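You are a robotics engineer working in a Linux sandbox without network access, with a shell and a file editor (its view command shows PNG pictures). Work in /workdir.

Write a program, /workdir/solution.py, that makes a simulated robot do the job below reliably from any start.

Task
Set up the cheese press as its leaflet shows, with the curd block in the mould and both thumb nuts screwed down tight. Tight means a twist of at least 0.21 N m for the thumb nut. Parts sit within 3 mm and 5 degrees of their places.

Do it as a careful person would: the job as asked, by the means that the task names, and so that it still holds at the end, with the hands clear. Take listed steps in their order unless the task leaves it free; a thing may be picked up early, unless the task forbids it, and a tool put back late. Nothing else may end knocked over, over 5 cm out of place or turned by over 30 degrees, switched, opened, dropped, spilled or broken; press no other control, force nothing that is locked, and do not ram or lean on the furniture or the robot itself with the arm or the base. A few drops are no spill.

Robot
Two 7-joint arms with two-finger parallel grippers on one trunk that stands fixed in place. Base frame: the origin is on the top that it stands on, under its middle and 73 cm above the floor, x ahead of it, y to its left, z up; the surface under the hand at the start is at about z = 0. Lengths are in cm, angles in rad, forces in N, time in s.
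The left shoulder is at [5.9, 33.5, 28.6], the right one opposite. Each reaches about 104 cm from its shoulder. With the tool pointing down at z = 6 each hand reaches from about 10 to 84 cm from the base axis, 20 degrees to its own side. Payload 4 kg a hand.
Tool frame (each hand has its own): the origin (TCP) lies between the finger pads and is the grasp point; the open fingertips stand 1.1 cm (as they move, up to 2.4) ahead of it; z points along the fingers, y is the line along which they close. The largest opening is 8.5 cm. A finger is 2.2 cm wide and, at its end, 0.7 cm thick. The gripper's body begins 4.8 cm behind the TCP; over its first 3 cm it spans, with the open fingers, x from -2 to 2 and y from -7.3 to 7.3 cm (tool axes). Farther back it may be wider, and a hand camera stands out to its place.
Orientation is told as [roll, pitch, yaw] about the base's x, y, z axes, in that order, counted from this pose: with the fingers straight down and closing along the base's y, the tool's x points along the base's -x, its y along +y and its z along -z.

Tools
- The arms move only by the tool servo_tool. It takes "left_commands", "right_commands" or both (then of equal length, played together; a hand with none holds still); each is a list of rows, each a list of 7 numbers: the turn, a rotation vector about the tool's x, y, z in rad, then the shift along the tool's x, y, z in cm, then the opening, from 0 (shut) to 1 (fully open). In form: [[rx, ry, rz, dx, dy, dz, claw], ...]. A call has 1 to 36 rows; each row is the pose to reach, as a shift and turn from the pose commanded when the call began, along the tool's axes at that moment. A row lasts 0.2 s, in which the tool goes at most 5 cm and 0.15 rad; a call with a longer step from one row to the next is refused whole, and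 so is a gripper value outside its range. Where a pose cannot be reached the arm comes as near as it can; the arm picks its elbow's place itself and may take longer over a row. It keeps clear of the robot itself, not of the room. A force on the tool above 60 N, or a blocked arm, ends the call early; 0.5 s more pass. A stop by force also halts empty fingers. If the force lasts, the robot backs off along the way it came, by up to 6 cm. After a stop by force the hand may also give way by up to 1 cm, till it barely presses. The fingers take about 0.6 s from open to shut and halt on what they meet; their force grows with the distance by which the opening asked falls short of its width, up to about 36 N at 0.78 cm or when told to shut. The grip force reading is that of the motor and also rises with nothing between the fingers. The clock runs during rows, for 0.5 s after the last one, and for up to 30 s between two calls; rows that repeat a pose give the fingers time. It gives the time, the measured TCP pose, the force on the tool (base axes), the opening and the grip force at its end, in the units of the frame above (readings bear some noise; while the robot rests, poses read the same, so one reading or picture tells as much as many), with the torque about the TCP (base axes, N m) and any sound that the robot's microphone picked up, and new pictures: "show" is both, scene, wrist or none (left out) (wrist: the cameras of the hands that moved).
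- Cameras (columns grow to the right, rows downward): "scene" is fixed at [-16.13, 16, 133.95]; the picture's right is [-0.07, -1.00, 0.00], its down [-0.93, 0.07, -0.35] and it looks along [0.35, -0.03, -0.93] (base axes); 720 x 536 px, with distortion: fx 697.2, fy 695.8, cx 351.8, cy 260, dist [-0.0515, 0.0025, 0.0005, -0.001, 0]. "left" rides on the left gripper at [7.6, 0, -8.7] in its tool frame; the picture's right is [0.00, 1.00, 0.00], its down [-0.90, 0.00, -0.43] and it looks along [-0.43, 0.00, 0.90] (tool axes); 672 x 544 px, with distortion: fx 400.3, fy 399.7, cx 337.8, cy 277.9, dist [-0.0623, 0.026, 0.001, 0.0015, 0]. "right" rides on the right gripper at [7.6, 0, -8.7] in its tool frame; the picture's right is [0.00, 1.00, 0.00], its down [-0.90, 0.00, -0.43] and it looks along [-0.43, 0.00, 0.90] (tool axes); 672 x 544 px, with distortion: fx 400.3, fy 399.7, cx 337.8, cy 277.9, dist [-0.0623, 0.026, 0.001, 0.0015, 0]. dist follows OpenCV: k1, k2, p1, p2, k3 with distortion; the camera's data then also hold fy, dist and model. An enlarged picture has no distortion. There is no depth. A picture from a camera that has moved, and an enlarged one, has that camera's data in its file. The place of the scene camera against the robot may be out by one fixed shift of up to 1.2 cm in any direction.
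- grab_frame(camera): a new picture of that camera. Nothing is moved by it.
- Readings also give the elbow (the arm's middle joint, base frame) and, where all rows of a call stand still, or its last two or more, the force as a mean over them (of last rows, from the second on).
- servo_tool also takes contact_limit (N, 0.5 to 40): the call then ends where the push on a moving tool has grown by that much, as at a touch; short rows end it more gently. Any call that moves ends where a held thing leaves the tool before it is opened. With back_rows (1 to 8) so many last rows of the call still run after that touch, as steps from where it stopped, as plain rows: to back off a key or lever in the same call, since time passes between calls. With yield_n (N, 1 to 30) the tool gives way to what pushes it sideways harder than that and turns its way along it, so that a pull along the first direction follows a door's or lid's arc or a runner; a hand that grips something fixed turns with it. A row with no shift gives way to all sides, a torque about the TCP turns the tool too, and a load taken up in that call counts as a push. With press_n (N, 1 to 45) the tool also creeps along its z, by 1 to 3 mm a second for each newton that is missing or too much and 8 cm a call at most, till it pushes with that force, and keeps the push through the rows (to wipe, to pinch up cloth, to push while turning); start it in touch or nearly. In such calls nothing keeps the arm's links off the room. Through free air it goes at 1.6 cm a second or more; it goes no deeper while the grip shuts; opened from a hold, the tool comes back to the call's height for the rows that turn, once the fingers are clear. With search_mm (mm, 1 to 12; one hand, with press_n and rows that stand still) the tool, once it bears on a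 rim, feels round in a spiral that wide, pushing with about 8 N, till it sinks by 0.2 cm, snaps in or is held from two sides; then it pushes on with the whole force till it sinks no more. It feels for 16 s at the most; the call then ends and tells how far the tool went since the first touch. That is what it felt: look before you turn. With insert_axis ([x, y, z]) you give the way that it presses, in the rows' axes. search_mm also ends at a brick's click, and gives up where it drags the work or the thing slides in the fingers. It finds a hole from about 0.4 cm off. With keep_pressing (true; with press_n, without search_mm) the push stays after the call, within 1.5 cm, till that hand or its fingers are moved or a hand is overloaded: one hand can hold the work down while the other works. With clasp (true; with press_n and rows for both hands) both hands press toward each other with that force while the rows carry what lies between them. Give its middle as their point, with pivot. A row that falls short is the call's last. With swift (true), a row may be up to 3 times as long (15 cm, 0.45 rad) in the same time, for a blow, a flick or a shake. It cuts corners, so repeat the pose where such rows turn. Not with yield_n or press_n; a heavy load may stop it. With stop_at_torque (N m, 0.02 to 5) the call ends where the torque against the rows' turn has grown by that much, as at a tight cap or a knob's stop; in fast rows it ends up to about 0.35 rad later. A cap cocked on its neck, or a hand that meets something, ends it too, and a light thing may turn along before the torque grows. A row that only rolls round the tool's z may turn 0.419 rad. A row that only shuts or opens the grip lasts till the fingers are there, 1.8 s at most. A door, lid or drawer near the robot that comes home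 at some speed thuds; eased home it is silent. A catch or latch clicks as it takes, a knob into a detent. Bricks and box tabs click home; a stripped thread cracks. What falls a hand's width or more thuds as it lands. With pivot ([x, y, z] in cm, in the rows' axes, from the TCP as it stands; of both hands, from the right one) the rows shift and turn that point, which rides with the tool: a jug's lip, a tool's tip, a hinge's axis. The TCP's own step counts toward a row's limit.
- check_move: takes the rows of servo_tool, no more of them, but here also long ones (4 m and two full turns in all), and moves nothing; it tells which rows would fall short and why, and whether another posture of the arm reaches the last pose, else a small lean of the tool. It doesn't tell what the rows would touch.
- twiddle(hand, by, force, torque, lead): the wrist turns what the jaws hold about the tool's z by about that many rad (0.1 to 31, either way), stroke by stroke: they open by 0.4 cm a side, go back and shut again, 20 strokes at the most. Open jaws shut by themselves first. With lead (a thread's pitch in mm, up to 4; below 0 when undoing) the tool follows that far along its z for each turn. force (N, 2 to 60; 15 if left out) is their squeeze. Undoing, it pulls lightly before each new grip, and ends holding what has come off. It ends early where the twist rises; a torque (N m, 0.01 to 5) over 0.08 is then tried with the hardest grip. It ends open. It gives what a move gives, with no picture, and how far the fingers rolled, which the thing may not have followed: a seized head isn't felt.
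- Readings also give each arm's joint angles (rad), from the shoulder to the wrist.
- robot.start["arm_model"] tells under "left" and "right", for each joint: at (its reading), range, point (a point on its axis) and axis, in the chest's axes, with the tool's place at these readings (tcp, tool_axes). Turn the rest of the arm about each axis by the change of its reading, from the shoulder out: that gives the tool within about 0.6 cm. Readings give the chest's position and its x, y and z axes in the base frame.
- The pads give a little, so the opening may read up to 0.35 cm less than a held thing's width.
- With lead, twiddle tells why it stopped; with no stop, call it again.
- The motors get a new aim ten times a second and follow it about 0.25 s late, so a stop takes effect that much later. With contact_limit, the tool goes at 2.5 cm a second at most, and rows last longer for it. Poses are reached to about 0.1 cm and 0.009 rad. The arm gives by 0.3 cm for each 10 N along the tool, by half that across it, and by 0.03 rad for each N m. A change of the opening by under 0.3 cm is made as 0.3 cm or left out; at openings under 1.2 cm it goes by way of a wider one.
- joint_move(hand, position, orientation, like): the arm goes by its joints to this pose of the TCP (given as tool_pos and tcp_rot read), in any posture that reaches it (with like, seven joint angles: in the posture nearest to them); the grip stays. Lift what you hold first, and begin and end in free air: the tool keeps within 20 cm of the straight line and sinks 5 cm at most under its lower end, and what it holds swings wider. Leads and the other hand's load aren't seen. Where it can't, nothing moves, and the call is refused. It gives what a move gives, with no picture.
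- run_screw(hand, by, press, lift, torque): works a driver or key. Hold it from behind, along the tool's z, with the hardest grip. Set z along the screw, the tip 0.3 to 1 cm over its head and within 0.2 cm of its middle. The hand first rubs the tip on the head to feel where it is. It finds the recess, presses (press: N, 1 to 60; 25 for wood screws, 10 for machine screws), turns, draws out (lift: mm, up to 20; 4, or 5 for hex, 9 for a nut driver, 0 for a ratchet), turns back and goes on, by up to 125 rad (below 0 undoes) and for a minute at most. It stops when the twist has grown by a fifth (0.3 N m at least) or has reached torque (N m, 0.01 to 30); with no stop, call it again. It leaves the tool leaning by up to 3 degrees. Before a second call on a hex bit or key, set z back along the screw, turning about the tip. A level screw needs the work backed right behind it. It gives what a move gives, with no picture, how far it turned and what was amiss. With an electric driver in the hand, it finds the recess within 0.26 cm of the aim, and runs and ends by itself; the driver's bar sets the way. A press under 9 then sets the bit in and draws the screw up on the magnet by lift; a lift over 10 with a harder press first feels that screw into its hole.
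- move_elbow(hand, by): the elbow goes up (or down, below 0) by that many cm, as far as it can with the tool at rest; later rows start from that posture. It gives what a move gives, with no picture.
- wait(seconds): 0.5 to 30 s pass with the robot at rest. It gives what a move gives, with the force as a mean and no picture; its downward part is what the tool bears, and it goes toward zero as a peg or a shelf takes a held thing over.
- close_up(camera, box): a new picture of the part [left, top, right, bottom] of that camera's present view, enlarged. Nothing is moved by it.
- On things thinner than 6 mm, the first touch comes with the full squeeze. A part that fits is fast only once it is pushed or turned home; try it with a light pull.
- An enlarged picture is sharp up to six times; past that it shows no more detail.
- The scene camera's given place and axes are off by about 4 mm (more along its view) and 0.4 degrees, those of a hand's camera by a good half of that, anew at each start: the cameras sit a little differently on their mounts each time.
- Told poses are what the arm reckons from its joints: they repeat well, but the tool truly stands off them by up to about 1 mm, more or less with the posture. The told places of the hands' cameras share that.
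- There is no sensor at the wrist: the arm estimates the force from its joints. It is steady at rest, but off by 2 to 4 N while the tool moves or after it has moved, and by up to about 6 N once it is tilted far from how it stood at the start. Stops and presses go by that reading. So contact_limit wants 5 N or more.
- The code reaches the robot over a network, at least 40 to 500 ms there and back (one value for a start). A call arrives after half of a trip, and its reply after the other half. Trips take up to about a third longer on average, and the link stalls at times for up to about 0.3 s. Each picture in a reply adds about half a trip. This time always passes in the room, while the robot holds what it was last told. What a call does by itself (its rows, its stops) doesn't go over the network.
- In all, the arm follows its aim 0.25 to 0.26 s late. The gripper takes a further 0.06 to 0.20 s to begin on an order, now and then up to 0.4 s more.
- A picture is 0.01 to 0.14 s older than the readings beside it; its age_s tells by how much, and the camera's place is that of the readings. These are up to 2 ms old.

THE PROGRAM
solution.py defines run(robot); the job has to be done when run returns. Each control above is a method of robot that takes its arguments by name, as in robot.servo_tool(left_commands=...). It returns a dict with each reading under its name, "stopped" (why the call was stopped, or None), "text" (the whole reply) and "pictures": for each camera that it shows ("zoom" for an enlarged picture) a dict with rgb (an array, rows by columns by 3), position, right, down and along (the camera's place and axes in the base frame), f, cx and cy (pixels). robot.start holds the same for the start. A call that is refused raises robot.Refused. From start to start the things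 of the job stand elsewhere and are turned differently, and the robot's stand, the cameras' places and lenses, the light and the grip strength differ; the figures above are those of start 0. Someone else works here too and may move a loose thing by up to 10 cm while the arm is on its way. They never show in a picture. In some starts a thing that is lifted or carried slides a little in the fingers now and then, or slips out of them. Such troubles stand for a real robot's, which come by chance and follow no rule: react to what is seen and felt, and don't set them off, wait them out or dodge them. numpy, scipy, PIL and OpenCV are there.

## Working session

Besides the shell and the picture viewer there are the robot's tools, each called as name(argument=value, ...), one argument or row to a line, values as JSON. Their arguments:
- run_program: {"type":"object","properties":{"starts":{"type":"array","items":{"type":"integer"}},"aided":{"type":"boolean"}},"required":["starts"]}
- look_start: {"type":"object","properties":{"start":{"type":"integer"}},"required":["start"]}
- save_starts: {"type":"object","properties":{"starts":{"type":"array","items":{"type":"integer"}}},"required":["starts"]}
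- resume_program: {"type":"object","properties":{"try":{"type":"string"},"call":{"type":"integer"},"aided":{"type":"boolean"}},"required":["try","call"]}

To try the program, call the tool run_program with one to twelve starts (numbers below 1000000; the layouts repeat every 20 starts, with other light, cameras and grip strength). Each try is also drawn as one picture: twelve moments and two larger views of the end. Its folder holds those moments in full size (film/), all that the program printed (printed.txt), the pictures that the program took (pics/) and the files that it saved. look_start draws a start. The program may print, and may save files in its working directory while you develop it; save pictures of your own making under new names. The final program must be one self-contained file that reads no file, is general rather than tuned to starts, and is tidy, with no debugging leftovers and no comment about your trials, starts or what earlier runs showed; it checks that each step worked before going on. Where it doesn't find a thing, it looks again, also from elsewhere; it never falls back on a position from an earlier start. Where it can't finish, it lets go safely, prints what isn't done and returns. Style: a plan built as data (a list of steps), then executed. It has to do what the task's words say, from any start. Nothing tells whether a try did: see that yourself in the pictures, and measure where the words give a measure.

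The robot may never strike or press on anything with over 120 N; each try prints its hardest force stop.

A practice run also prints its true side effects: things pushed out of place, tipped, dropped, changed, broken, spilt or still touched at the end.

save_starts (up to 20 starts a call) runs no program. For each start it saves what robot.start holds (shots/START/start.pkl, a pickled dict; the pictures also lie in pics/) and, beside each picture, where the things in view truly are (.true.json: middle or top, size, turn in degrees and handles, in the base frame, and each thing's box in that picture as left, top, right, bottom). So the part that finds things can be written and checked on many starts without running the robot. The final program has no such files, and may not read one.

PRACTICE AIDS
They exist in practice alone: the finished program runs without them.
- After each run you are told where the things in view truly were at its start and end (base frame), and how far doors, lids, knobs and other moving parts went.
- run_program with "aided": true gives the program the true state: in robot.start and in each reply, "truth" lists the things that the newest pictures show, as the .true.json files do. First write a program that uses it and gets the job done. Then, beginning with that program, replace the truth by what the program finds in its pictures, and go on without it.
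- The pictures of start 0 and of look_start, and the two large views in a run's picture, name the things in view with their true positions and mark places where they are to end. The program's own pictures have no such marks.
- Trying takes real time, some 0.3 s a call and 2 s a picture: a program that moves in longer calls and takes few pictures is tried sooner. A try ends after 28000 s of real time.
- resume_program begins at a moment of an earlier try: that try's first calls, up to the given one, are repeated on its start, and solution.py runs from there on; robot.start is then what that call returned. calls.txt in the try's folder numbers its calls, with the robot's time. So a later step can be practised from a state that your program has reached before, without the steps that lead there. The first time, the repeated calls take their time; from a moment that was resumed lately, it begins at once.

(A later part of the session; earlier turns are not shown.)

View /workdir/runs/022_start0/film.png

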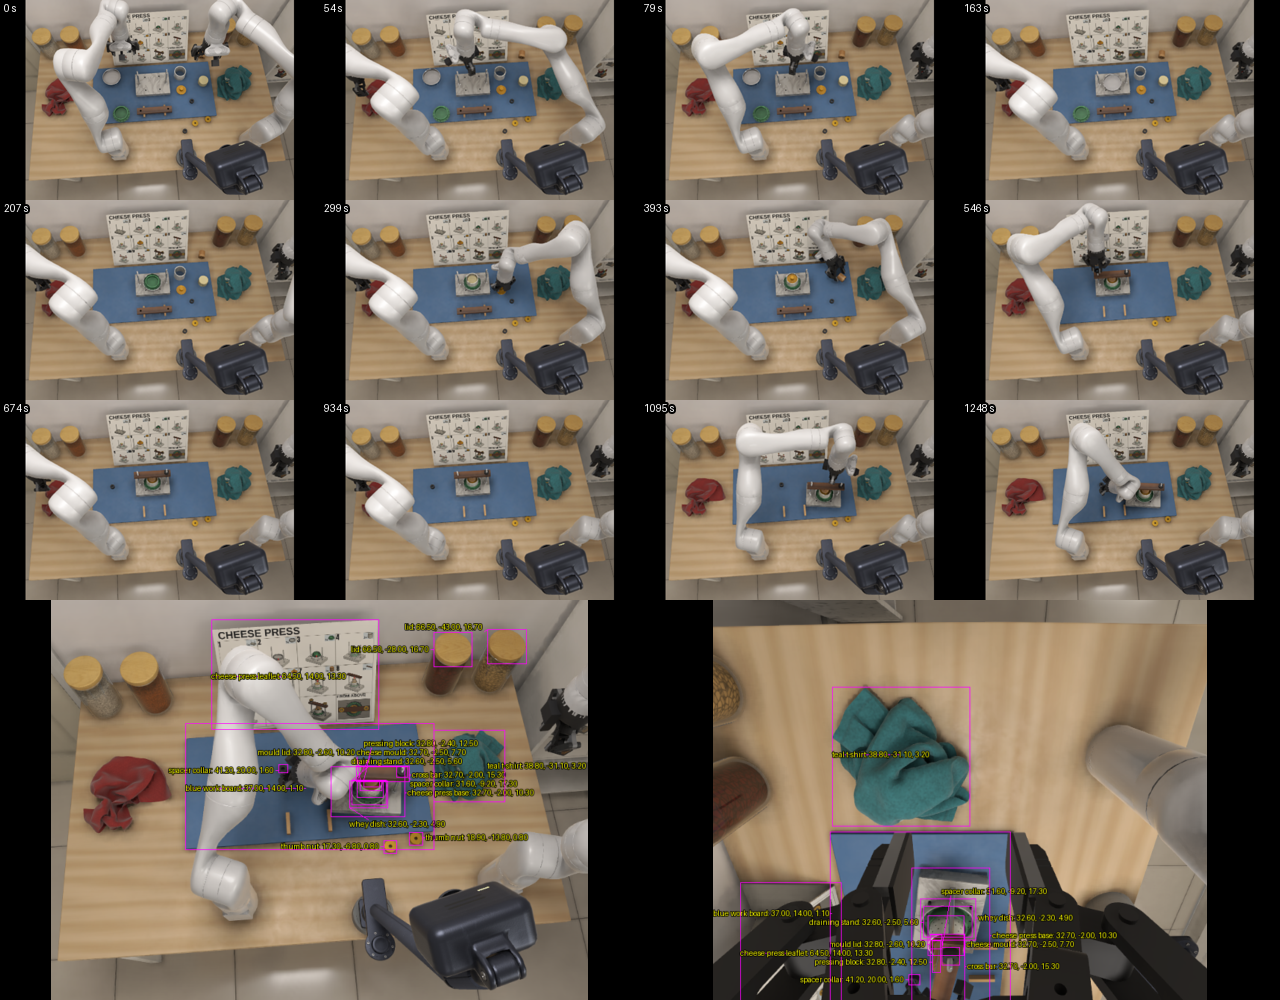

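```bash
cd /workdir && wc -l src/*.py dev/*.py && cat build.sh && cat src/a_head.py src/b_shapes.py src/c_view.py
```

```text
  103 src/a_head.py
  114 src/b_shapes.py
  169 src/c_view.py
   65 src/d_parts.py
  131 src/e_find.py
  169 src/f_arm.py
  135 src/g_plan.py
  159 src/h_scene.py
  359 src/i_job.py
   40 src/j_run.py
   28 dev/colstat.py
   27 dev/common.py
   16 dev/data.py
   25 dev/dims.py
   27 dev/dims2.py
   34 dev/dims3.py
   25 dev/ev.py
   67 dev/lib0.py
   14 dev/mont.py
   74 dev/probe.py
    4 dev/show_survey.py
   13 dev/t_find1.py
   35 dev/t_find2.py
   31 dev/t_plan.py
   15 dev/t_rod.py
   14 dev/t_show.py
   35 dev/t_survey.py
   18 dev/truth.py
 1946 total
#!/bin/sh
cd /workdir
if [ "$1" = final ]; then cat src/*.py > solution.py; else cat src/*.py dev/probe.py $2 > solution.py; fi
python -m py_compile solution.py && wc -l solution.py
"""Set up the cheese press: stack its parts in the leaflet's order and tighten both thumb nuts.

Lengths are in cm, angles in rad. The parts are found by fitting their shapes to the pictures of
the hand cameras. PLAN, at the end of the file, lists the steps; run() works through it.
"""
import re
from dataclasses import dataclass, field, replace
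from functools import lru_cache
from itertools import islice, product

import cv2
import numpy as np
from scipy.spatial.transform import Rotation

UP = np.array([0.0, 0.0, 1.0])
TOOL_DOWN = np.diag([-1.0, 1.0, -1.0])


class Trouble(Exception):
    """A step did not work out."""


# ------------------------------------------------------------------------------------- geometry

def vec(*values):
    return np.array(values, float)


def norm(v):
    return np.linalg.norm(v, axis=-1)


def unit(v):
    return v / np.maximum(norm(v), 1e-9)[..., None]


def wrap(angle):
    return (angle + np.pi) % (2 * np.pi) - np.pi


def turn(rotvec):
    return Rotation.from_rotvec(rotvec).as_matrix()


def turn_between(a, b):
    """The shortest turn that takes direction a to direction b, as a rotation vector."""
    axis = np.cross(a, b)
    if norm(axis) < 1e-6 and a @ b < 0:
        axis = np.cross(a, vec(0.6, 0.8, 0))
    return unit(axis) * np.arccos(np.clip(a @ b, -1, 1))


@dataclass(frozen=True)
class Pose:
    pos: np.ndarray
    rot: np.ndarray = field(default_factory=lambda: np.eye(3))

    def __matmul__(self, other):
        return Pose(self.out(other.pos), self.rot @ other.rot)

    def inverse(self):
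        return Pose(-self.pos @ self.rot, self.rot.T)

    def out(self, points):
        return points @ self.rot.T + self.pos

    def into(self, points):
        return (points - self.pos) @ self.rot

    def shifted(self, by):
        return Pose(self.pos + by, self.rot)

    def at_height(self, z):
        return Pose(vec(*self.pos[:2], z), self.rot)

    def nudged(self, step):
        return Pose(self.pos + step[:3], turn(step[3:]) @ self.rot)

    def backed(self, by):
        return self.shifted(-by * self.axis)

    def angle_to(self, other):
        return np.arccos(np.clip((np.trace(self.rot.T @ other.rot) - 1) / 2, -1, 1))

    def near(self, other, shift, angle):
        return norm(self.pos - other.pos) < shift and self.angle_to(other) < angle

    @property
    def axis(self):
        return self.rot[:, 2]

    @property
    def tilt(self):
        return np.arccos(np.clip(self.rot[2, 2], -1, 1))

    @property
    def yaw(self):
        return np.arctan2(self.rot[1, 0], self.rot[0, 0])


def level(pos, yaw=0.0):
    return Pose(np.array(pos, float), turn(UP * yaw))


# --------------------------------------------------------------------------------------- shapes

@dataclass(frozen=True)
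class Tube:
    """A hollow or full cylinder that stands along z."""
    inner: float
    outer: float
    low: float
    high: float
    x: float = 0.0
    y: float = 0.0

    def distance(self, points):
        radius = np.hypot(points[..., 0] - self.x, points[..., 1] - self.y)
        across = np.maximum(radius - self.outer, self.inner - radius if self.inner else -np.inf)
        along = np.maximum(points[..., 2] - self.high, self.low - points[..., 2])
        return np.hypot(np.maximum(across, 0), np.maximum(along, 0)) + np.minimum(np.maximum(across, along), 0)

    def hides(self, points, eye, margin):
        ray = eye - points
        rise = np.where(np.abs(ray[:, 2]) < 1e-9, 1e-9, ray[:, 2])
        ends = (vec(self.low - margin, self.high + margin)[:, None] - points[:, 2]) / rise
        first, last = np.maximum(ends.min(0), 0), np.minimum(ends.max(0), 1)
        start, flat = points[:, :2] - (self.x, self.y), ray[:, :2]
        nearest = np.clip(-(start * flat).sum(1) / np.maximum((flat ** 2).sum(1), 1e-9), first, last)
        radii = [norm(start + flat * t[:, None]) for t in (nearest, first, last)]
        return (first < last) & (radii[0] < self.outer + margin) & (np.maximum(*radii[1:]) > self.inner - margin)

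    def outline(self, eye, spacing):
        """Points and tangents of the rims, and of the sides as seen from the eye."""
        for radius in filter(None, (self.inner, self.outer)):
            angles = np.linspace(0, 2 * np.pi, max(12, int(2 * np.pi * radius / spacing)), endpoint=False)
            ring = np.c_[np.cos(angles), np.sin(angles), 0 * angles]
            for z in (self.low, self.high):
                yield ring * radius + (self.x, self.y, z), np.cross(UP, ring)
        sight = eye[:2] - (self.x, self.y)
        if norm(sight) > self.outer:
            heights = np.arange(self.low + spacing, self.high - spacing / 2, spacing)
            for side in (-1, 1):
                angle = np.arctan2(sight[1], sight[0]) + side * np.arccos(self.outer / norm(sight))
                foot = vec(self.x + self.outer * np.cos(angle), self.y + self.outer * np.sin(angle), 0)
                yield foot + heights[:, None] * UP, np.tile(UP, (len(heights), 1))

    def skin(self, spacing):
        """Points all over the surface."""
        spots = [(r, z) for z in (self.low, self.high) for r in spread(self.inner, self.outer, spacing)]
        spots += [(r, z) for r in filter(None, (self.inner, self.outer)) for z in spread(self.low, self.high, spacing)]
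        return np.array([(self.x + r * np.cos(a), self.y + r * np.sin(a), z)
                         for r, z in spots for a in spread(0, 2 * np.pi, spacing / r)])


@dataclass(frozen=True)
class Box:
    low: tuple
    high: tuple

    def distance(self, points):
        gap = np.maximum(points - self.high, self.low - points)
        return norm(np.maximum(gap, 0)) + np.minimum(gap.max(-1), 0)

    def hides(self, points, eye, margin):
        ray = np.where(np.abs(eye - points) < 1e-9, 1e-9, eye - points)
        ends = (np.array([vec(*self.low) - margin, vec(*self.high) + margin])[:, None] - points) / ray
        return np.maximum(ends.min(0).max(1), 0) < np.minimum(ends.max(0).min(1), 1)

    def grid(self, spacing, free):
        ticks = [spread(self.low[k], self.high[k], spacing) if k in free else (self.low[k], self.high[k])
                 for k in range(3)]
        return np.stack(np.meshgrid(*ticks), -1).reshape(-1, 3)

    def outline(self, eye, spacing):
        for k in range(3):
            points = self.grid(spacing, [k])
            yield points, np.tile(np.eye(3)[k], (len(points), 1))

    def skin(self, spacing):
        return np.vstack([self.grid(spacing, free) for free in ((0, 1), (1, 2), (0, 2), (0,), (1,), (2,), ())])


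def spread(low, high, spacing):
    """The middles of equal pieces of a stretch, about so far apart."""
    count = max(1, round((high - low) / spacing))
    return low + (np.arange(count) + 0.5) * (high - low) / count


@dataclass(frozen=True)
class Body:
    """Solids at a pose. Marks are further edges that show on the solids, such as holes."""
    solids: tuple
    pose: Pose
    marks: tuple = ()

    def at(self, pose):
        return replace(self, pose=pose)

    def distance(self, points):
        local = self.pose.into(points)
        return np.min([solid.distance(local) for solid in self.solids], 0)

    def hides(self, points, eye, margin):
        local, eye = self.pose.into(points), self.pose.into(eye)
        return np.any([solid.hides(local, eye, margin) for solid in self.solids], 0)

    def outline(self, eye, spacing):
        pieces = [piece for solid in self.solids + self.marks for piece in solid.outline(self.pose.into(eye), spacing)]
        points, tangents = (np.vstack(part) for part in zip(*pieces))
        points, tangents = self.pose.out(points), tangents @ self.pose.rot.T
        seen = ~self.hides(points, eye, -0.02)
        return points[seen], tangents[seen]

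    def skin(self, spacing):
        return self.pose.out(np.vstack([solid.skin(spacing) for solid in self.solids]))


# --------------------------------------------------------------------------------------- vision

HUE_GAIN = 1.5


@dataclass(eq=False)
class Eye:
    """What has been learnt about a camera: its true seat against the told one, and its colour cast."""
    seat: Pose = level((0, 0, 0))
    cast: tuple = (0, 0, 0)


class View:
    """A picture with its camera, and the bodies that stand in its way."""

    def __init__(self, picture, eye, screens):
        self.image = cv2.GaussianBlur(np.asarray(picture["rgb"], np.float32), (0, 0), 0.8)
        axes = np.array([picture[name] for name in ("right", "down", "along")], float).T
        self.told = Pose(vec(*picture["position"]), Rotation.from_matrix(axes).as_matrix())
        self.focal = vec(picture["f"], picture.get("fy", picture["f"]))
        self.middle = vec(picture["cx"], picture["cy"])
        self.lens = vec(*picture.get("dist", (0, 0, 0, 0, 0)))
        self.eye, self.screens = eye, screens

    @property
    def camera(self):
        return self.told @ self.eye.seat

    def project(self, points, camera=None):
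        local = (camera or self.camera).into(points)
        x, y = np.clip(local[..., :2] / np.maximum(local[..., 2:], 1e-3), -1.5, 1.5).T
        k1, k2, p1, p2, k3 = self.lens
        r2 = x * x + y * y
        gain = 1 + r2 * (k1 + r2 * (k2 + r2 * k3))
        bent = np.array([x * gain + 2 * p1 * x * y + p2 * (r2 + 2 * x * x),
                         y * gain + 2 * p2 * x * y + p1 * (r2 + 2 * y * y)]).T
        return bent * self.focal + self.middle

    def scale(self, point):
        """Pixels per cm at a point."""
        return self.focal[0] / max(self.camera.into(point)[2], 1.0)

    def sees(self, points, others=()):
        pixels = self.project(points)
        seen = np.all((pixels > 4) & (pixels < vec(*self.image.shape[1::-1]) - 5), -1)
        for body in [*self.screens, *others]:
            if seen.any():
                seen[seen] = ~body.hides(points[seen], self.camera.pos, 0.08)
        return seen

    def colours(self, pixels):
        if not pixels.size:
            return np.zeros((*pixels.shape[:-1], 3))
        maps = np.asarray(pixels, np.float32).reshape(len(pixels), -1, 2)
        return cv2.remap(self.image, maps, None, cv2.INTER_LINEAR,
                         borderMode=cv2.BORDER_REPLICATE).reshape(*pixels.shape[:-1], 3)

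    def tints(self, points):
        """The colour at points, as logarithms of red to green, blue to green and brightness."""
        red, green, blue = np.log((self.colours(self.project(points)) + 8) / 128).T
        return np.array([red - green, blue - green, (red + green + blue) / 3]).T - self.eye.cast


@dataclass
class Edges:
    """Points of a body's outline, and where a view shows an edge near each of them."""
    view: View
    points: np.ndarray
    found: np.ndarray
    normals: np.ndarray
    weights: np.ndarray

    def misfit(self, pose, camera=None):
        """In pixels, with the body at that pose."""
        return ((self.view.project(pose.out(self.points), camera) - self.found) * self.normals).sum(1)


def find_edges(view, body, reach, others=()):
    """Search across the body's outline for the likeliest edge within reach (pixels)."""
    spacing = float(np.clip(5 / view.scale(body.pose.pos), 0.1, 0.6))
    points, tangents = body.outline(view.camera.pos, spacing)
    seen = view.sees(points, others)
    points, tangents = points[seen], tangents[seen]
    if not len(points):
        return Edges(view, points, points[:, :2], points[:, :2], points[:, 0])
    pixels = view.project(points)
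    along = unit(view.project(points + 0.01 * tangents) - pixels)
    normals = along[:, ::-1] * (1, -1)
    steps = np.arange(-np.ceil(reach) - 2, np.ceil(reach) + 3)
    line = pixels[:, None] + steps[:, None] * normals[:, None]
    profile = np.mean([view.colours(line + k * along[:, None]) for k in (-1.5, 0, 1.5)], 0)
    change = profile[:, 2:] - profile[:, :-2]
    slope = norm(change + HUE_GAIN * (change - change.mean(2, keepdims=True)))
    before, peak, after = slope[:, :-2], slope[:, 1:-1], slope[:, 2:]
    strength = np.tanh(np.maximum(peak - 1.5, 0) / (0.12 * profile.mean((1, 2))[:, None] + 8))
    merit = strength * (peak >= before) * (peak >= after) * np.exp(-0.7 * (steps[2:-2] / reach) ** 2)
    best = np.arange(len(points)), merit.argmax(1)
    shift = 0.5 * (after - before)[best] / np.maximum((2 * peak - before - after)[best], 1e-6)
    found = pixels + (steps[2:-2][best[1]] + np.clip(shift, -0.5, 0.5))[:, None] * normals
    return Edges(view, body.pose.into(points), found, normals, strength[best] * (merit[best] > 0))


def robust_step(misfit, weights, width, prior, pull):
    """The change of the unknowns that best removes misfit(change), outliers aside.

    prior is the leeway of each unknown, and pull the change that the prior asks for.
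    """
    now = misfit(0 * prior)
    slopes = np.array([(misfit(1e-4 * row) - now) / 1e-4 for row in np.eye(len(prior))]).T
    step = 0 * prior
    for _ in range(5):
        trust = 0.25 * weights / (1 + ((now + slopes @ step) / width) ** 2) ** 2
        step = np.linalg.solve(slopes.T @ (slopes * trust[:, None]) + np.diag(prior ** -2.0),
                               pull / prior ** 2 - slopes.T @ (trust * now))
    return step


@dataclass
class Sighting:
    """A fitted body, the share of its outline that was borne out, and the size of that outline."""
    body: Body = None
    score: float = 0.0
    extent: int = 0

    @property
    def evidence(self):
        return (self.score - 0.25) * self.extent


def fit(body, views, others, leeway, reach, axes=np.eye(3)):
    """Move the body until its outline lies on the edges in the views.

    leeway tells how far it may shift and turn along the axes, reach how far off it may be at first.
    """
    moved, leeway, spanned = np.zeros(6), vec(*leeway), np.kron(np.eye(2), axes)
    for share in (1, 0.7, 0.45, 0.3, 0.2, 0.1, 0.1):
        reaches = [max(2.0, share * reach * view.scale(body.pose.pos)) for view in views]
        edges = [find_edges(view, body, px, others) for view, px in zip(views, reaches)]
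        weights = np.concatenate([e.weights for e in edges])
        if len(weights) < 12:
            return Sighting(body)
        widths = np.concatenate([np.full(len(e.weights), 0.6 * px) for e, px in zip(edges, reaches)])

        def misfit(change):
            pose = body.pose.nudged(spanned @ change)
            return np.concatenate([e.misfit(pose) for e in edges])

        step = robust_step(misfit, weights, widths, leeway, -moved)
        moved, body = moved + step, body.at(body.pose.nudged(spanned @ step))
    near = np.concatenate([np.abs(e.misfit(body.pose)) < max(1.0, 0.04 * e.view.scale(body.pose.pos)) for e in edges])
    return Sighting(body, np.mean(near * np.minimum(2 * weights, 1)), len(near))


def calibrate(body, views, eye):
    """Find both a level body and the true seat of a camera, from several of its views. Gives the body."""
    leeway, moved = vec(2, 2, 0.1, 1e-4, 1e-4, 0.2, 0.25, 0.25, 0.25, 0.005, 0.005, 0.005), np.zeros(12)
    for reach in (0.8, 0.6, 0.4, 0.3, 0.2, 0.1, 0.08, 0.08):
        reaches = [max(2.0, reach * view.scale(body.pose.pos)) for view in views]
        edges = [find_edges(view, body, px) for view, px in zip(views, reaches)]

        def misfit(change):
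            return np.concatenate([e.misfit(body.pose.nudged(change[:6]), e.view.told @ eye.seat.nudged(change[6:]))
                                   for e in edges])

        widths = np.concatenate([np.full(len(e.weights), 0.6 * px) for e, px in zip(edges, reaches)])
        step = robust_step(misfit, 0.3 * np.concatenate([e.weights for e in edges]), widths, leeway, -moved)
        moved, body, eye.seat = moved + step, body.at(body.pose.nudged(step[:6])), eye.seat.nudged(step[6:])
    return body
```

```bash
cd /workdir && cat src/d_parts.py src/e_find.py src/f_arm.py
```

```text
# ------------------------------------------------------------------------------ the press's parts

@dataclass(frozen=True)
class Kind:
    """A sort of thing. Its origin is the middle of its underside."""
    name: str
    solids: tuple
    tint: tuple
    tint_range: tuple
    marks: tuple = ()
    reversible: bool = False
    rolls: bool = False

    def at(self, pose):
        return Body(self.solids, pose, self.marks)

    @property
    def round(self):
        return isinstance(self.solids[0], Tube)

    @property
    def hull(self):
        if not self.round:
            return self.solids[0]
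        return Tube(0, max(solid.outer for solid in self.solids), 0, max(solid.high for solid in self.solids))

    @property
    def height(self):
        return self.hull.high if self.round else self.hull.high[2]

    @property
    def radius(self):
        return self.hull.outer if self.round else np.hypot(*self.hull.high[:2])

    def middle(self, pose):
        return pose.out(UP * self.height / 2)

    def likeness(self, view, points):
        return np.exp(-0.5 * (((view.tints(points) - self.tint) / self.tint_range) ** 2).sum(-1))


ROD_OFFSET, ROD_TOP, SLAB_TOP, BOARD_TOP, PITCH = 7.2, 18.6, 3.0, 1.0, 0.125
RODS = (-ROD_OFFSET, ROD_OFFSET)

BOARD = Kind("work board", (Box((-16.3, -33, 0), (16.3, 33, BOARD_TOP)),), (-0.26, 0.26, 0), (0.12, 0.12, 0.5))
BASE = Kind("base", (Box((-6.19, -9.2, 0.45), (6.19, 9.2, 2.94)),
                     *(Tube(0, 0.26, SLAB_TOP, 3.78, x, y) for x in (-3.84, 3.84) for y in (-3.84, 3.84)),
                     *(Tube(0, 0.4, 3.4, ROD_TOP - 0.14, 0, y) for y in RODS),
                     *(Tube(0, 0.27, ROD_TOP - 0.14, ROD_TOP, 0, y) for y in RODS)), (0, 0, 0.3), (0.06, 0.06, 0.4))
ROD_END = (Tube(0, 0.4, -5.1, -0.14), Tube(0, 0.27, -0.14, 0))
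DISH = Kind("whey dish", (Tube(4.7, 5.0, 0.4, 1.79), Tube(0, 5.0, 0, 0.4)), (-0.01, 0.02, 0.15), (0.06, 0.07, 0.5))
STAND = Kind("draining stand", (Tube(3.25, 3.65, 0.48, 2.39), Tube(0, 4.55, 0, 0.48)),
             (-0.42, -0.25, -0.25), (0.14, 0.1, 0.45))
MOULD = Kind("mould", (Tube(2.77, 3.1, 0, 5.58),), (-0.02, 0.02, 0.2), (0.06, 0.07, 0.55), reversible=True, rolls=True)
CURD = Kind("curd block", (Tube(0, 2.6, 0.29, 3.72), Tube(0, 2.31, 0, 4.0)), (0.035, -0.21, 0.35), (0.04, 0.07, 0.4),
            reversible=True, rolls=True)
LID = Kind("lid", (Tube(0, 1.0, 0.65, 2.6), Tube(0, 2.7, 0, 0.65), Tube(0, 0.83, 2.6, 2.78)),
           (0.26, -0.88, 0), (0.09, 0.3, 0.45))
BLOCK = Kind("pressing block", (Tube(0, 1.9, 1.2, 3.83), Tube(1.15, 1.9, 0, 1.2), Tube(0, 1.74, 3.83, 4.0)),
             (0.22, -0.32, 0.05), (0.055, 0.085, 0.4), rolls=True)
BAR = Kind("cross bar", (Box((-1.59, -9.19, 0), (1.59, 9.19, 1.59)),), (0.21, -0.12, -0.3), (0.07, 0.07, 0.3),
           marks=tuple(Tube(0, 0.51, 1.0, 1.62, 0, y) for y in RODS), reversible=True)
COLLAR = Kind("collar", (Tube(0.48, 1.2, 0, 1.18),), (-0.03, 0.04, -0.65), (0.08, 0.09, 0.35), reversible=True, rolls=True)
NUT = Kind("thumb nut", (Tube(0.48, 1.59, 0.5, 1.49), Tube(0.48, 0.8, 0, 0.5)), (0.2, -0.85, -0.1), (0.12, 0.3, 0.6), rolls=True)

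# -------------------------------------------------------------------------------- finding things

FLAT = (2, 2, 0.01, 1e-3, 1e-3, 0.3)
FREE = (2, 2, 1, 0.4, 0.4, 0.4)
WORKSPACE = ((3, -60), (72, 85))
CONVINCING = 0.36


def compass(count):
    return [vec(np.cos(angle), np.sin(angle), 0) for angle in np.arange(count) * 2 * np.pi / count]


def likely_spots(kind, views, others, region, floor):
    """Places (and turns) where the kind's colour fills its footprint but not what lies round it, best first."""
    cell = float(np.clip(kind.radius / 8, 0.25, 0.8))
    ticks = [np.arange(low, high, cell) for low, high in zip(*region)]
    ground = np.stack(np.meshgrid(*ticks, [0.0], indexing="ij"), -1)[:, :, 0]
    ground[..., 2] = floor(ground)
    rise = kind.height * (0.7 if kind.round else 1)
    grid, coarse = ground + UP * rise, ground[1::3, 1::3] + UP * rise
    alike, weight = np.zeros((2, *grid.shape[:2]))
    for view in views:
        rays = unit(view.camera.pos - coarse)
        behind = coarse - rays * (rise - 0.3) / rays[..., 2:]
        seen = view.sees(behind.reshape(-1, 3), others).reshape(coarse.shape[:2])
        trust = cv2.resize(seen * rays[..., 2] ** 4, grid.shape[1::-1])
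        alike, weight = alike + trust * kind.likeness(view, grid), weight + trust
    steps = np.arange(-round(kind.radius / cell) - 6, round(kind.radius / cell) + 7) * cell
    around = np.stack(np.meshgrid(steps, steps, [kind.height / 2], indexing="ij"), -1)[:, :, 0]
    yaws = [0.0] if kind.round else np.radians(np.arange(-90, 90, 5))

    def share(mask):
        kernel = mask / mask.sum()
        return cv2.filter2D(alike, -1, kernel) / (cv2.filter2D(weight, -1, kernel) + 0.15)

    shapes = [kind.at(level((0, 0, 0), yaw)) for yaw in yaws]
    gaps = [kind.hull.distance(shape.pose.into(around)) for shape in shapes]
    merits = np.array([share(shape.hides((around - UP * kind.height).reshape(-1, 3), 1e4 * UP, 0.1).reshape(gap.shape))
                       - share((gap > cell) & (gap < 5 * cell)) for shape, gap in zip(shapes, gaps)])
    merit = merits.max(0)
    for other in others:
        merit[other.distance(grid) < 0.6 * kind.radius * kind.round] = 0
    while merit.max() > 0.05:
        best = np.unravel_index(merit.argmax(), merit.shape)
        yield level(grid[best], yaws[merits[:, best[0], best[1]].argmax()])
        merit[norm(grid - grid[best]) < kind.radius + 0.5] = 0


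def colour_match(kind, body, views, others):
    """How well the body's upper side has the kind's colour, from 0 to 1."""
    points = body.skin(float(np.clip(kind.radius / 5, 0.25, 3)))
    points = points[body.distance(points + 0.05 * UP) > 0.025]
    shown = [(view, points[view.sees(points, others) & ~body.hides(points, view.camera.pos, -0.02)]) for view in views]
    likeness = [kind.likeness(view, seen) for view, seen in shown if len(seen)]
    return float(np.concatenate(likeness).mean()) if likeness else 0.0


def sight(kind, pose, views, others, leeway=FLAT, reach=0.7):
    """Fit a thing from a first guess, and rate the result by its edges and its colour."""
    seen = fit(kind.at(pose), views, others, leeway, reach)
    return replace(seen, score=seen.score * min(1.0, 2.5 * colour_match(kind, seen.body, views, others)))


def best_views(views, point, others, count=4):
    """The views that show a point best."""
    ring = point + np.array(compass(6))
    merits = [view.sees(ring, others).mean() * view.scale(point) * unit(view.camera.pos - point)[2] for view in views]
    return [views[k] for k in np.argsort(merits)[::-1][:count] if merits[k] > 0]


ROBOT_FEET = Body((Tube(0, 5.4, 0, 5), Box((-11, -2.6, 5), (7.6, 2.6, 12.5)), Tube(0, 2.5, 12, 70),
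                   *(Tube(0, 5.2, 0, 34, 5.9, y) for y in (-33, 33))), level((0, 0, 0)))
TABLE = Body((Box((-100, -200, -50), (200, 200, 0)),), level((0, 0, 0)))
EASEL = (Box((0, -22, 0), (20, 22, 30)),)
CLUTTER = (Box((-11, -60, 0), (14, -35.5, 7)), Box((-11, 35.5, 0), (12, 62, 4)), Box((24.5, -65, 0), (40, -37, 18)),
           Box((24.5, 37, 0), (40, 65, 18)), Box((37, -100, 0), (60, 100, 100)))
REST_HEIGHT = 1.2
BAR_RESTS = tuple(Box((-2.7, y - 0.55, -REST_HEIGHT), (2.7, y + 0.55, 0)) for y in (-5.4, 5.4))


class Bench:
    """The work board, with room left round it for the leaflet behind it and the clutter beyond its ends."""

    def __init__(self, board):
        self.board = board
        self.easel = Body(EASEL, board.pose @ Pose(vec(17.7, 0, 0), turn(vec(0, 0.42, 0))))
        self.clutter = Body(CLUTTER, board.pose)
        self.screens = [self.easel, ROBOT_FEET]

    def inset(self, points):
        """How far inside the board's edge points lie, as seen from above."""
        return np.min(BOARD.hull.high[:2] - np.abs(self.board.pose.into(points)[..., :2]), -1)

    def floor(self, points):
        return BOARD_TOP * (self.inset(points) > 0)

    def resting(self, kind, spot, axis):
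        """The pose of a thing that rests at a spot with its axis that way."""
        rot = turn(turn_between(UP, axis)) @ spot.rot
        pose = Pose(spot.pos - rot[:, 2] * kind.height / 2, rot)
        skin = kind.at(pose).skin(0.3)
        return pose.shifted(UP * (self.floor(skin) - skin[:, 2]).max())

    def identify(self, kind, spot, views, others):
        """The attitude in which a thing at a spot best explains the views."""
        views = best_views(views, spot.pos, others)
        if not views:
            return Sighting()
        on_edge = abs(self.inset(spot.pos)) < kind.radius + 0.5
        heights = (0, BOARD_TOP, BOARD_TOP + REST_HEIGHT) if kind is BAR else (0, BOARD_TOP) if on_edge else [self.floor(spot.pos)]
        best = max((sight(kind, spot.at_height(z), views, others, reach=reach) for z in heights for reach in (0.5, 1.1)),
                   key=lambda sighting: sighting.evidence)
        axes = []
        if on_edge or best.score < 0.4:
            axes += [unit(UP + 0.5 * way) for way in compass(4)]
        if kind.rolls:
            axes += [-UP] * (not kind.reversible) + compass(12) * bool(best.score < 0.55)
        needed = best.evidence + 0.07 * best.extent
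        for axis in axes:
            tipped = sight(kind, self.resting(kind, spot, axis), views, others, FREE if axis[2] > 0 else FLAT, 0.9)
            skin = tipped.body.skin(0.3)
            if tipped.evidence > needed and abs((skin[:, 2] - self.floor(skin)).min()) < 0.6:
                best, needed = tipped, tipped.evidence
        return best

    def search(self, kind, views, others, region=WORKSPACE):
        """The most convincing sighting of a kind of thing, apart from the known bodies."""
        spots = islice(likely_spots(kind, views, others, region, self.floor), 4)
        sightings = [self.identify(kind, spot, views, others) for spot in spots]
        return max((s for s in sightings if s.score > CONVINCING), key=lambda s: s.evidence, default=None)

# ----------------------------------------------------------------------------------------- arms

MAX_OPENING = 8.5
HIGH = 36.0


def fingertip(opening):
    """How far the fingertips stand ahead of the TCP."""
    return np.sqrt(5.715 ** 2 - (opening / 2 - 0.49) ** 2) - 3.25


def finger_solids(opening):
    half, tip = opening / 2, fingertip(opening)
    links = ((1.12, half, half + 0.8, tip - 1.2, tip), (1.12, half, half + 1.4, tip - 3.9, tip - 1.2),
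             (1.5, half, half + 2.2, tip - 4.6, tip - 3.7), (2.0, half - 1.2, 4.9 + 0.57 * half, tip - 6.4, tip - 4.4),
             (2.0, 0, 6.3 + 0.24 * half, -9.5, tip - 6.2))
    return tuple(Box((-x, min(side * near, side * far), low), (x, max(side * near, side * far), high))
                 for x, near, far, low, high in links for side in (-1, 1))


WRIST = (Box((-3.0, -3.8, -9.0), (3.0, 3.8, -6.2)), Tube(0, 4.3, -15.0, -8.5), Tube(0, 4.8, -36.0, -15.0),
         Box((3.5, -1.6, -12.5), (10.3, 1.6, -7.9)), Box((-6.2, -2.0, -14.5), (-3.5, 2.0, -8.5)),
         Box((3.5, -4.7, -18.5), (7.6, 4.7, -14.5)))


def tool_rotation(yaw, swing=(0, 0, 0)):
    return turn(vec(*swing)) @ turn(UP * yaw) @ TOOL_DOWN


def split_rotation(rot):
    """A tool's rotation as its yaw and its swing away from straight down."""
    swing = turn_between(-UP, rot[:, 2])
    return Pose(np.zeros(3), turn(-swing) @ rot @ TOOL_DOWN).yaw, swing


def high_pose(x, y, degrees):
    return Pose(vec(x, y, HIGH), tool_rotation(np.radians(degrees)))


PARKED = {"left": high_pose(30, 58, -90), "right": high_pose(30, -38, 90)}


class Link:
    """Calls the robot and keeps its newest readings."""

    def __init__(self, robot):
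        self.robot, self.readings = robot, robot.start

    def call(self, control, **arguments):
        try:
            reply = getattr(self.robot, control)(**arguments)
        except self.robot.Refused as refusal:
            raise Trouble(f"{control} was refused: {refusal}") from refusal
        if "left_tool_pos" in reply:
            self.readings = reply
        return reply


class Arm:
    UPPER, FORE, HAND = 42.1, 31.4, 30.95

    def __init__(self, link, side):
        self.link, self.side = link, side
        start = link.robot.start
        model = start["arm_model"][side]
        self.shoulder = vec(*model["point"][0][:2], model["point"][1][2]) + start["chest position"]
        self.parked, self.other_hand = PARKED[side], next(pose.pos for other, pose in PARKED.items() if other != side)
        self.handed = -np.sign(model["axis"][0][2])
        self.opening = min(self.width, MAX_OPENING)
        self.eye = Eye()

    def read(self, name):
        return self.link.readings[f"{self.side}_{name}"]

    @property
    def width(self):
        return self.read("grip_width")

    @property
    def pose(self):
        return Pose(vec(*self.read("tool_pos")), Rotation.from_euler("xyz", self.read("tcp_rot")).as_matrix() @ TOOL_DOWN)

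    def bearing(self, pose):
        reach = pose.pos - self.HAND * pose.axis - self.shoulder
        return np.arctan2(reach[1], reach[0])

    def posture(self, pose):
        """Joint angles, with the elbow up, for a pose; and the distance from shoulder to wrist."""
        reach = pose.pos - self.HAND * pose.axis - self.shoulder
        span, bearing = norm(reach), self.bearing(pose)
        bend = np.arccos(np.clip((span ** 2 - self.UPPER ** 2 - self.FORE ** 2) / (2 * self.UPPER * self.FORE), -1, 1))
        lean = np.arccos(reach[2] / span) - np.arctan2(self.FORE * np.sin(bend), self.UPPER + self.FORE * np.cos(bend))
        across = vec(-np.sin(bearing), np.cos(bearing), 0)
        forearm = turn(across * (lean + bend)) @ UP
        hinge = unit(np.cross(forearm, pose.axis))
        twist = np.arctan2(np.cross(across, hinge) @ forearm, across @ hinge)
        roll = np.arctan2(np.cross(hinge, pose.rot[:, 1]) @ pose.axis, hinge @ pose.rot[:, 1])
        return vec(-self.handed * bearing, lean, 0, bend, self.handed * twist, np.arccos(forearm @ pose.axis),
                   wrap(self.handed * roll + np.pi)), span

    def strain(self, pose):
        """0 for an easy pose, 1 or more for one at the arm's limits or too near the parked other arm."""
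        joints, span = self.posture(pose)
        hand = (pose.pos - np.outer((0, self.HAND), pose.axis))[:, :2]
        to_hand, to_shoulder = (norm(hand - point[:2]).min() for point in (self.other_hand, self.shoulder * (1, -1, 1)))
        return max(0, (26.5 - span) / 2.2, (span - 65) / 7, (abs(joints[6]) - 2.3) / 0.45, (joints[5] - 1.8) / 0.17,
                   (0.6 - joints[5]) / 0.3, (abs(joints[4]) - 1.3) / 0.7, (abs(joints[0]) - 1.5) / 0.5,
                   (32 - to_hand) / 9, (20 - to_shoulder) / 5)

    def route(self, here, goals, step):
        """Poses a row apart, through the goals. The wrist turns the way that its stops allow."""
        poses, roll = [], self.read("joint angles")[6]
        for goal in goals:
            (yaw, swing), (goal_yaw, goal_swing) = split_rotation(here.rot), split_rotation(goal.rot)
            spin, swept = wrap(goal_yaw - yaw), wrap(self.bearing(goal) - self.bearing(here))
            if abs(spin) > 0.1 or abs(swept) > 0.1:
                wanted = self.posture(goal)[0][6]
                spin = min(spin + 2 * np.pi * vec(-1, 0, 1), key=lambda s: abs(roll - self.handed * (s - swept) - wanted))
            roll -= self.handed * (spin - swept)
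            count = int(max(norm(goal.pos - here.pos) / step, (abs(spin) + norm(goal_swing - swing)) / 0.14)) + 1
            poses += [Pose(here.pos + (goal.pos - here.pos) * u, tool_rotation(yaw + spin * u, swing + (goal_swing - swing) * u))
                      for u in [*np.arange(1, count + 1) / count, 1]]
            here = goal
        return poses

    def rows(self, start, poses):
        return [[*map(float, Rotation.from_matrix(start.rot.T @ pose.rot).as_rotvec()), *map(float, start.into(pose.pos)),
                 float(self.opening / MAX_OPENING)] for pose in poses]

    def play(self, poses, **options):
        """Run through the poses; gives the reason if the robot stopped on the way."""
        start = self.pose
        for first in range(0, len(poses), 36):
            piece = poses[first:first + 36]
            reply = self.link.call("servo_tool", **{f"{self.side}_commands": self.rows(start, piece)}, **options)
            if reply["stopped"]:
                return reply["stopped"]
            start = piece[-1]
        return None

    def move(self, *goals, step=3.5, **options):
        return self.play(self.route(self.pose, goals, step), **options)

    def go(self, *goals, step=3.5):
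        stopped = self.move(*goals, step=step)
        if stopped:
            raise Trouble(f"the {self.side} hand was stopped: {stopped}")

    def set_opening(self, opening):
        self.opening = float(np.clip(opening, 0, MAX_OPENING))
        self.play([self.pose] * 3)

    def unfold(self, goal):
        """Go by the joints to a pose in free air, into the posture with the elbow up."""
        self.link.call("joint_move", hand=self.side, position=[*map(float, goal.pos)],
                       orientation=[*map(float, Rotation.from_matrix(goal.rot @ TOOL_DOWN).as_euler("xyz"))],
                       like=[*map(float, self.posture(goal)[0])])

    def settle(self, goal):
        """Take out what is left of the way to a goal."""
        if not self.pose.near(goal, 0.04, 0.004):
            self.go(goal)
        if not self.pose.near(goal, 0.4, 0.04):
            raise Trouble(f"the {self.side} hand fell short by {norm(self.pose.pos - goal.pos):.1f} cm")

    def look(self):
        picture = self.link.call("grab_frame", camera=self.side)["pictures"][self.side]
        return View(picture, self.eye, [Body(finger_solids(self.width), self.pose)])
```

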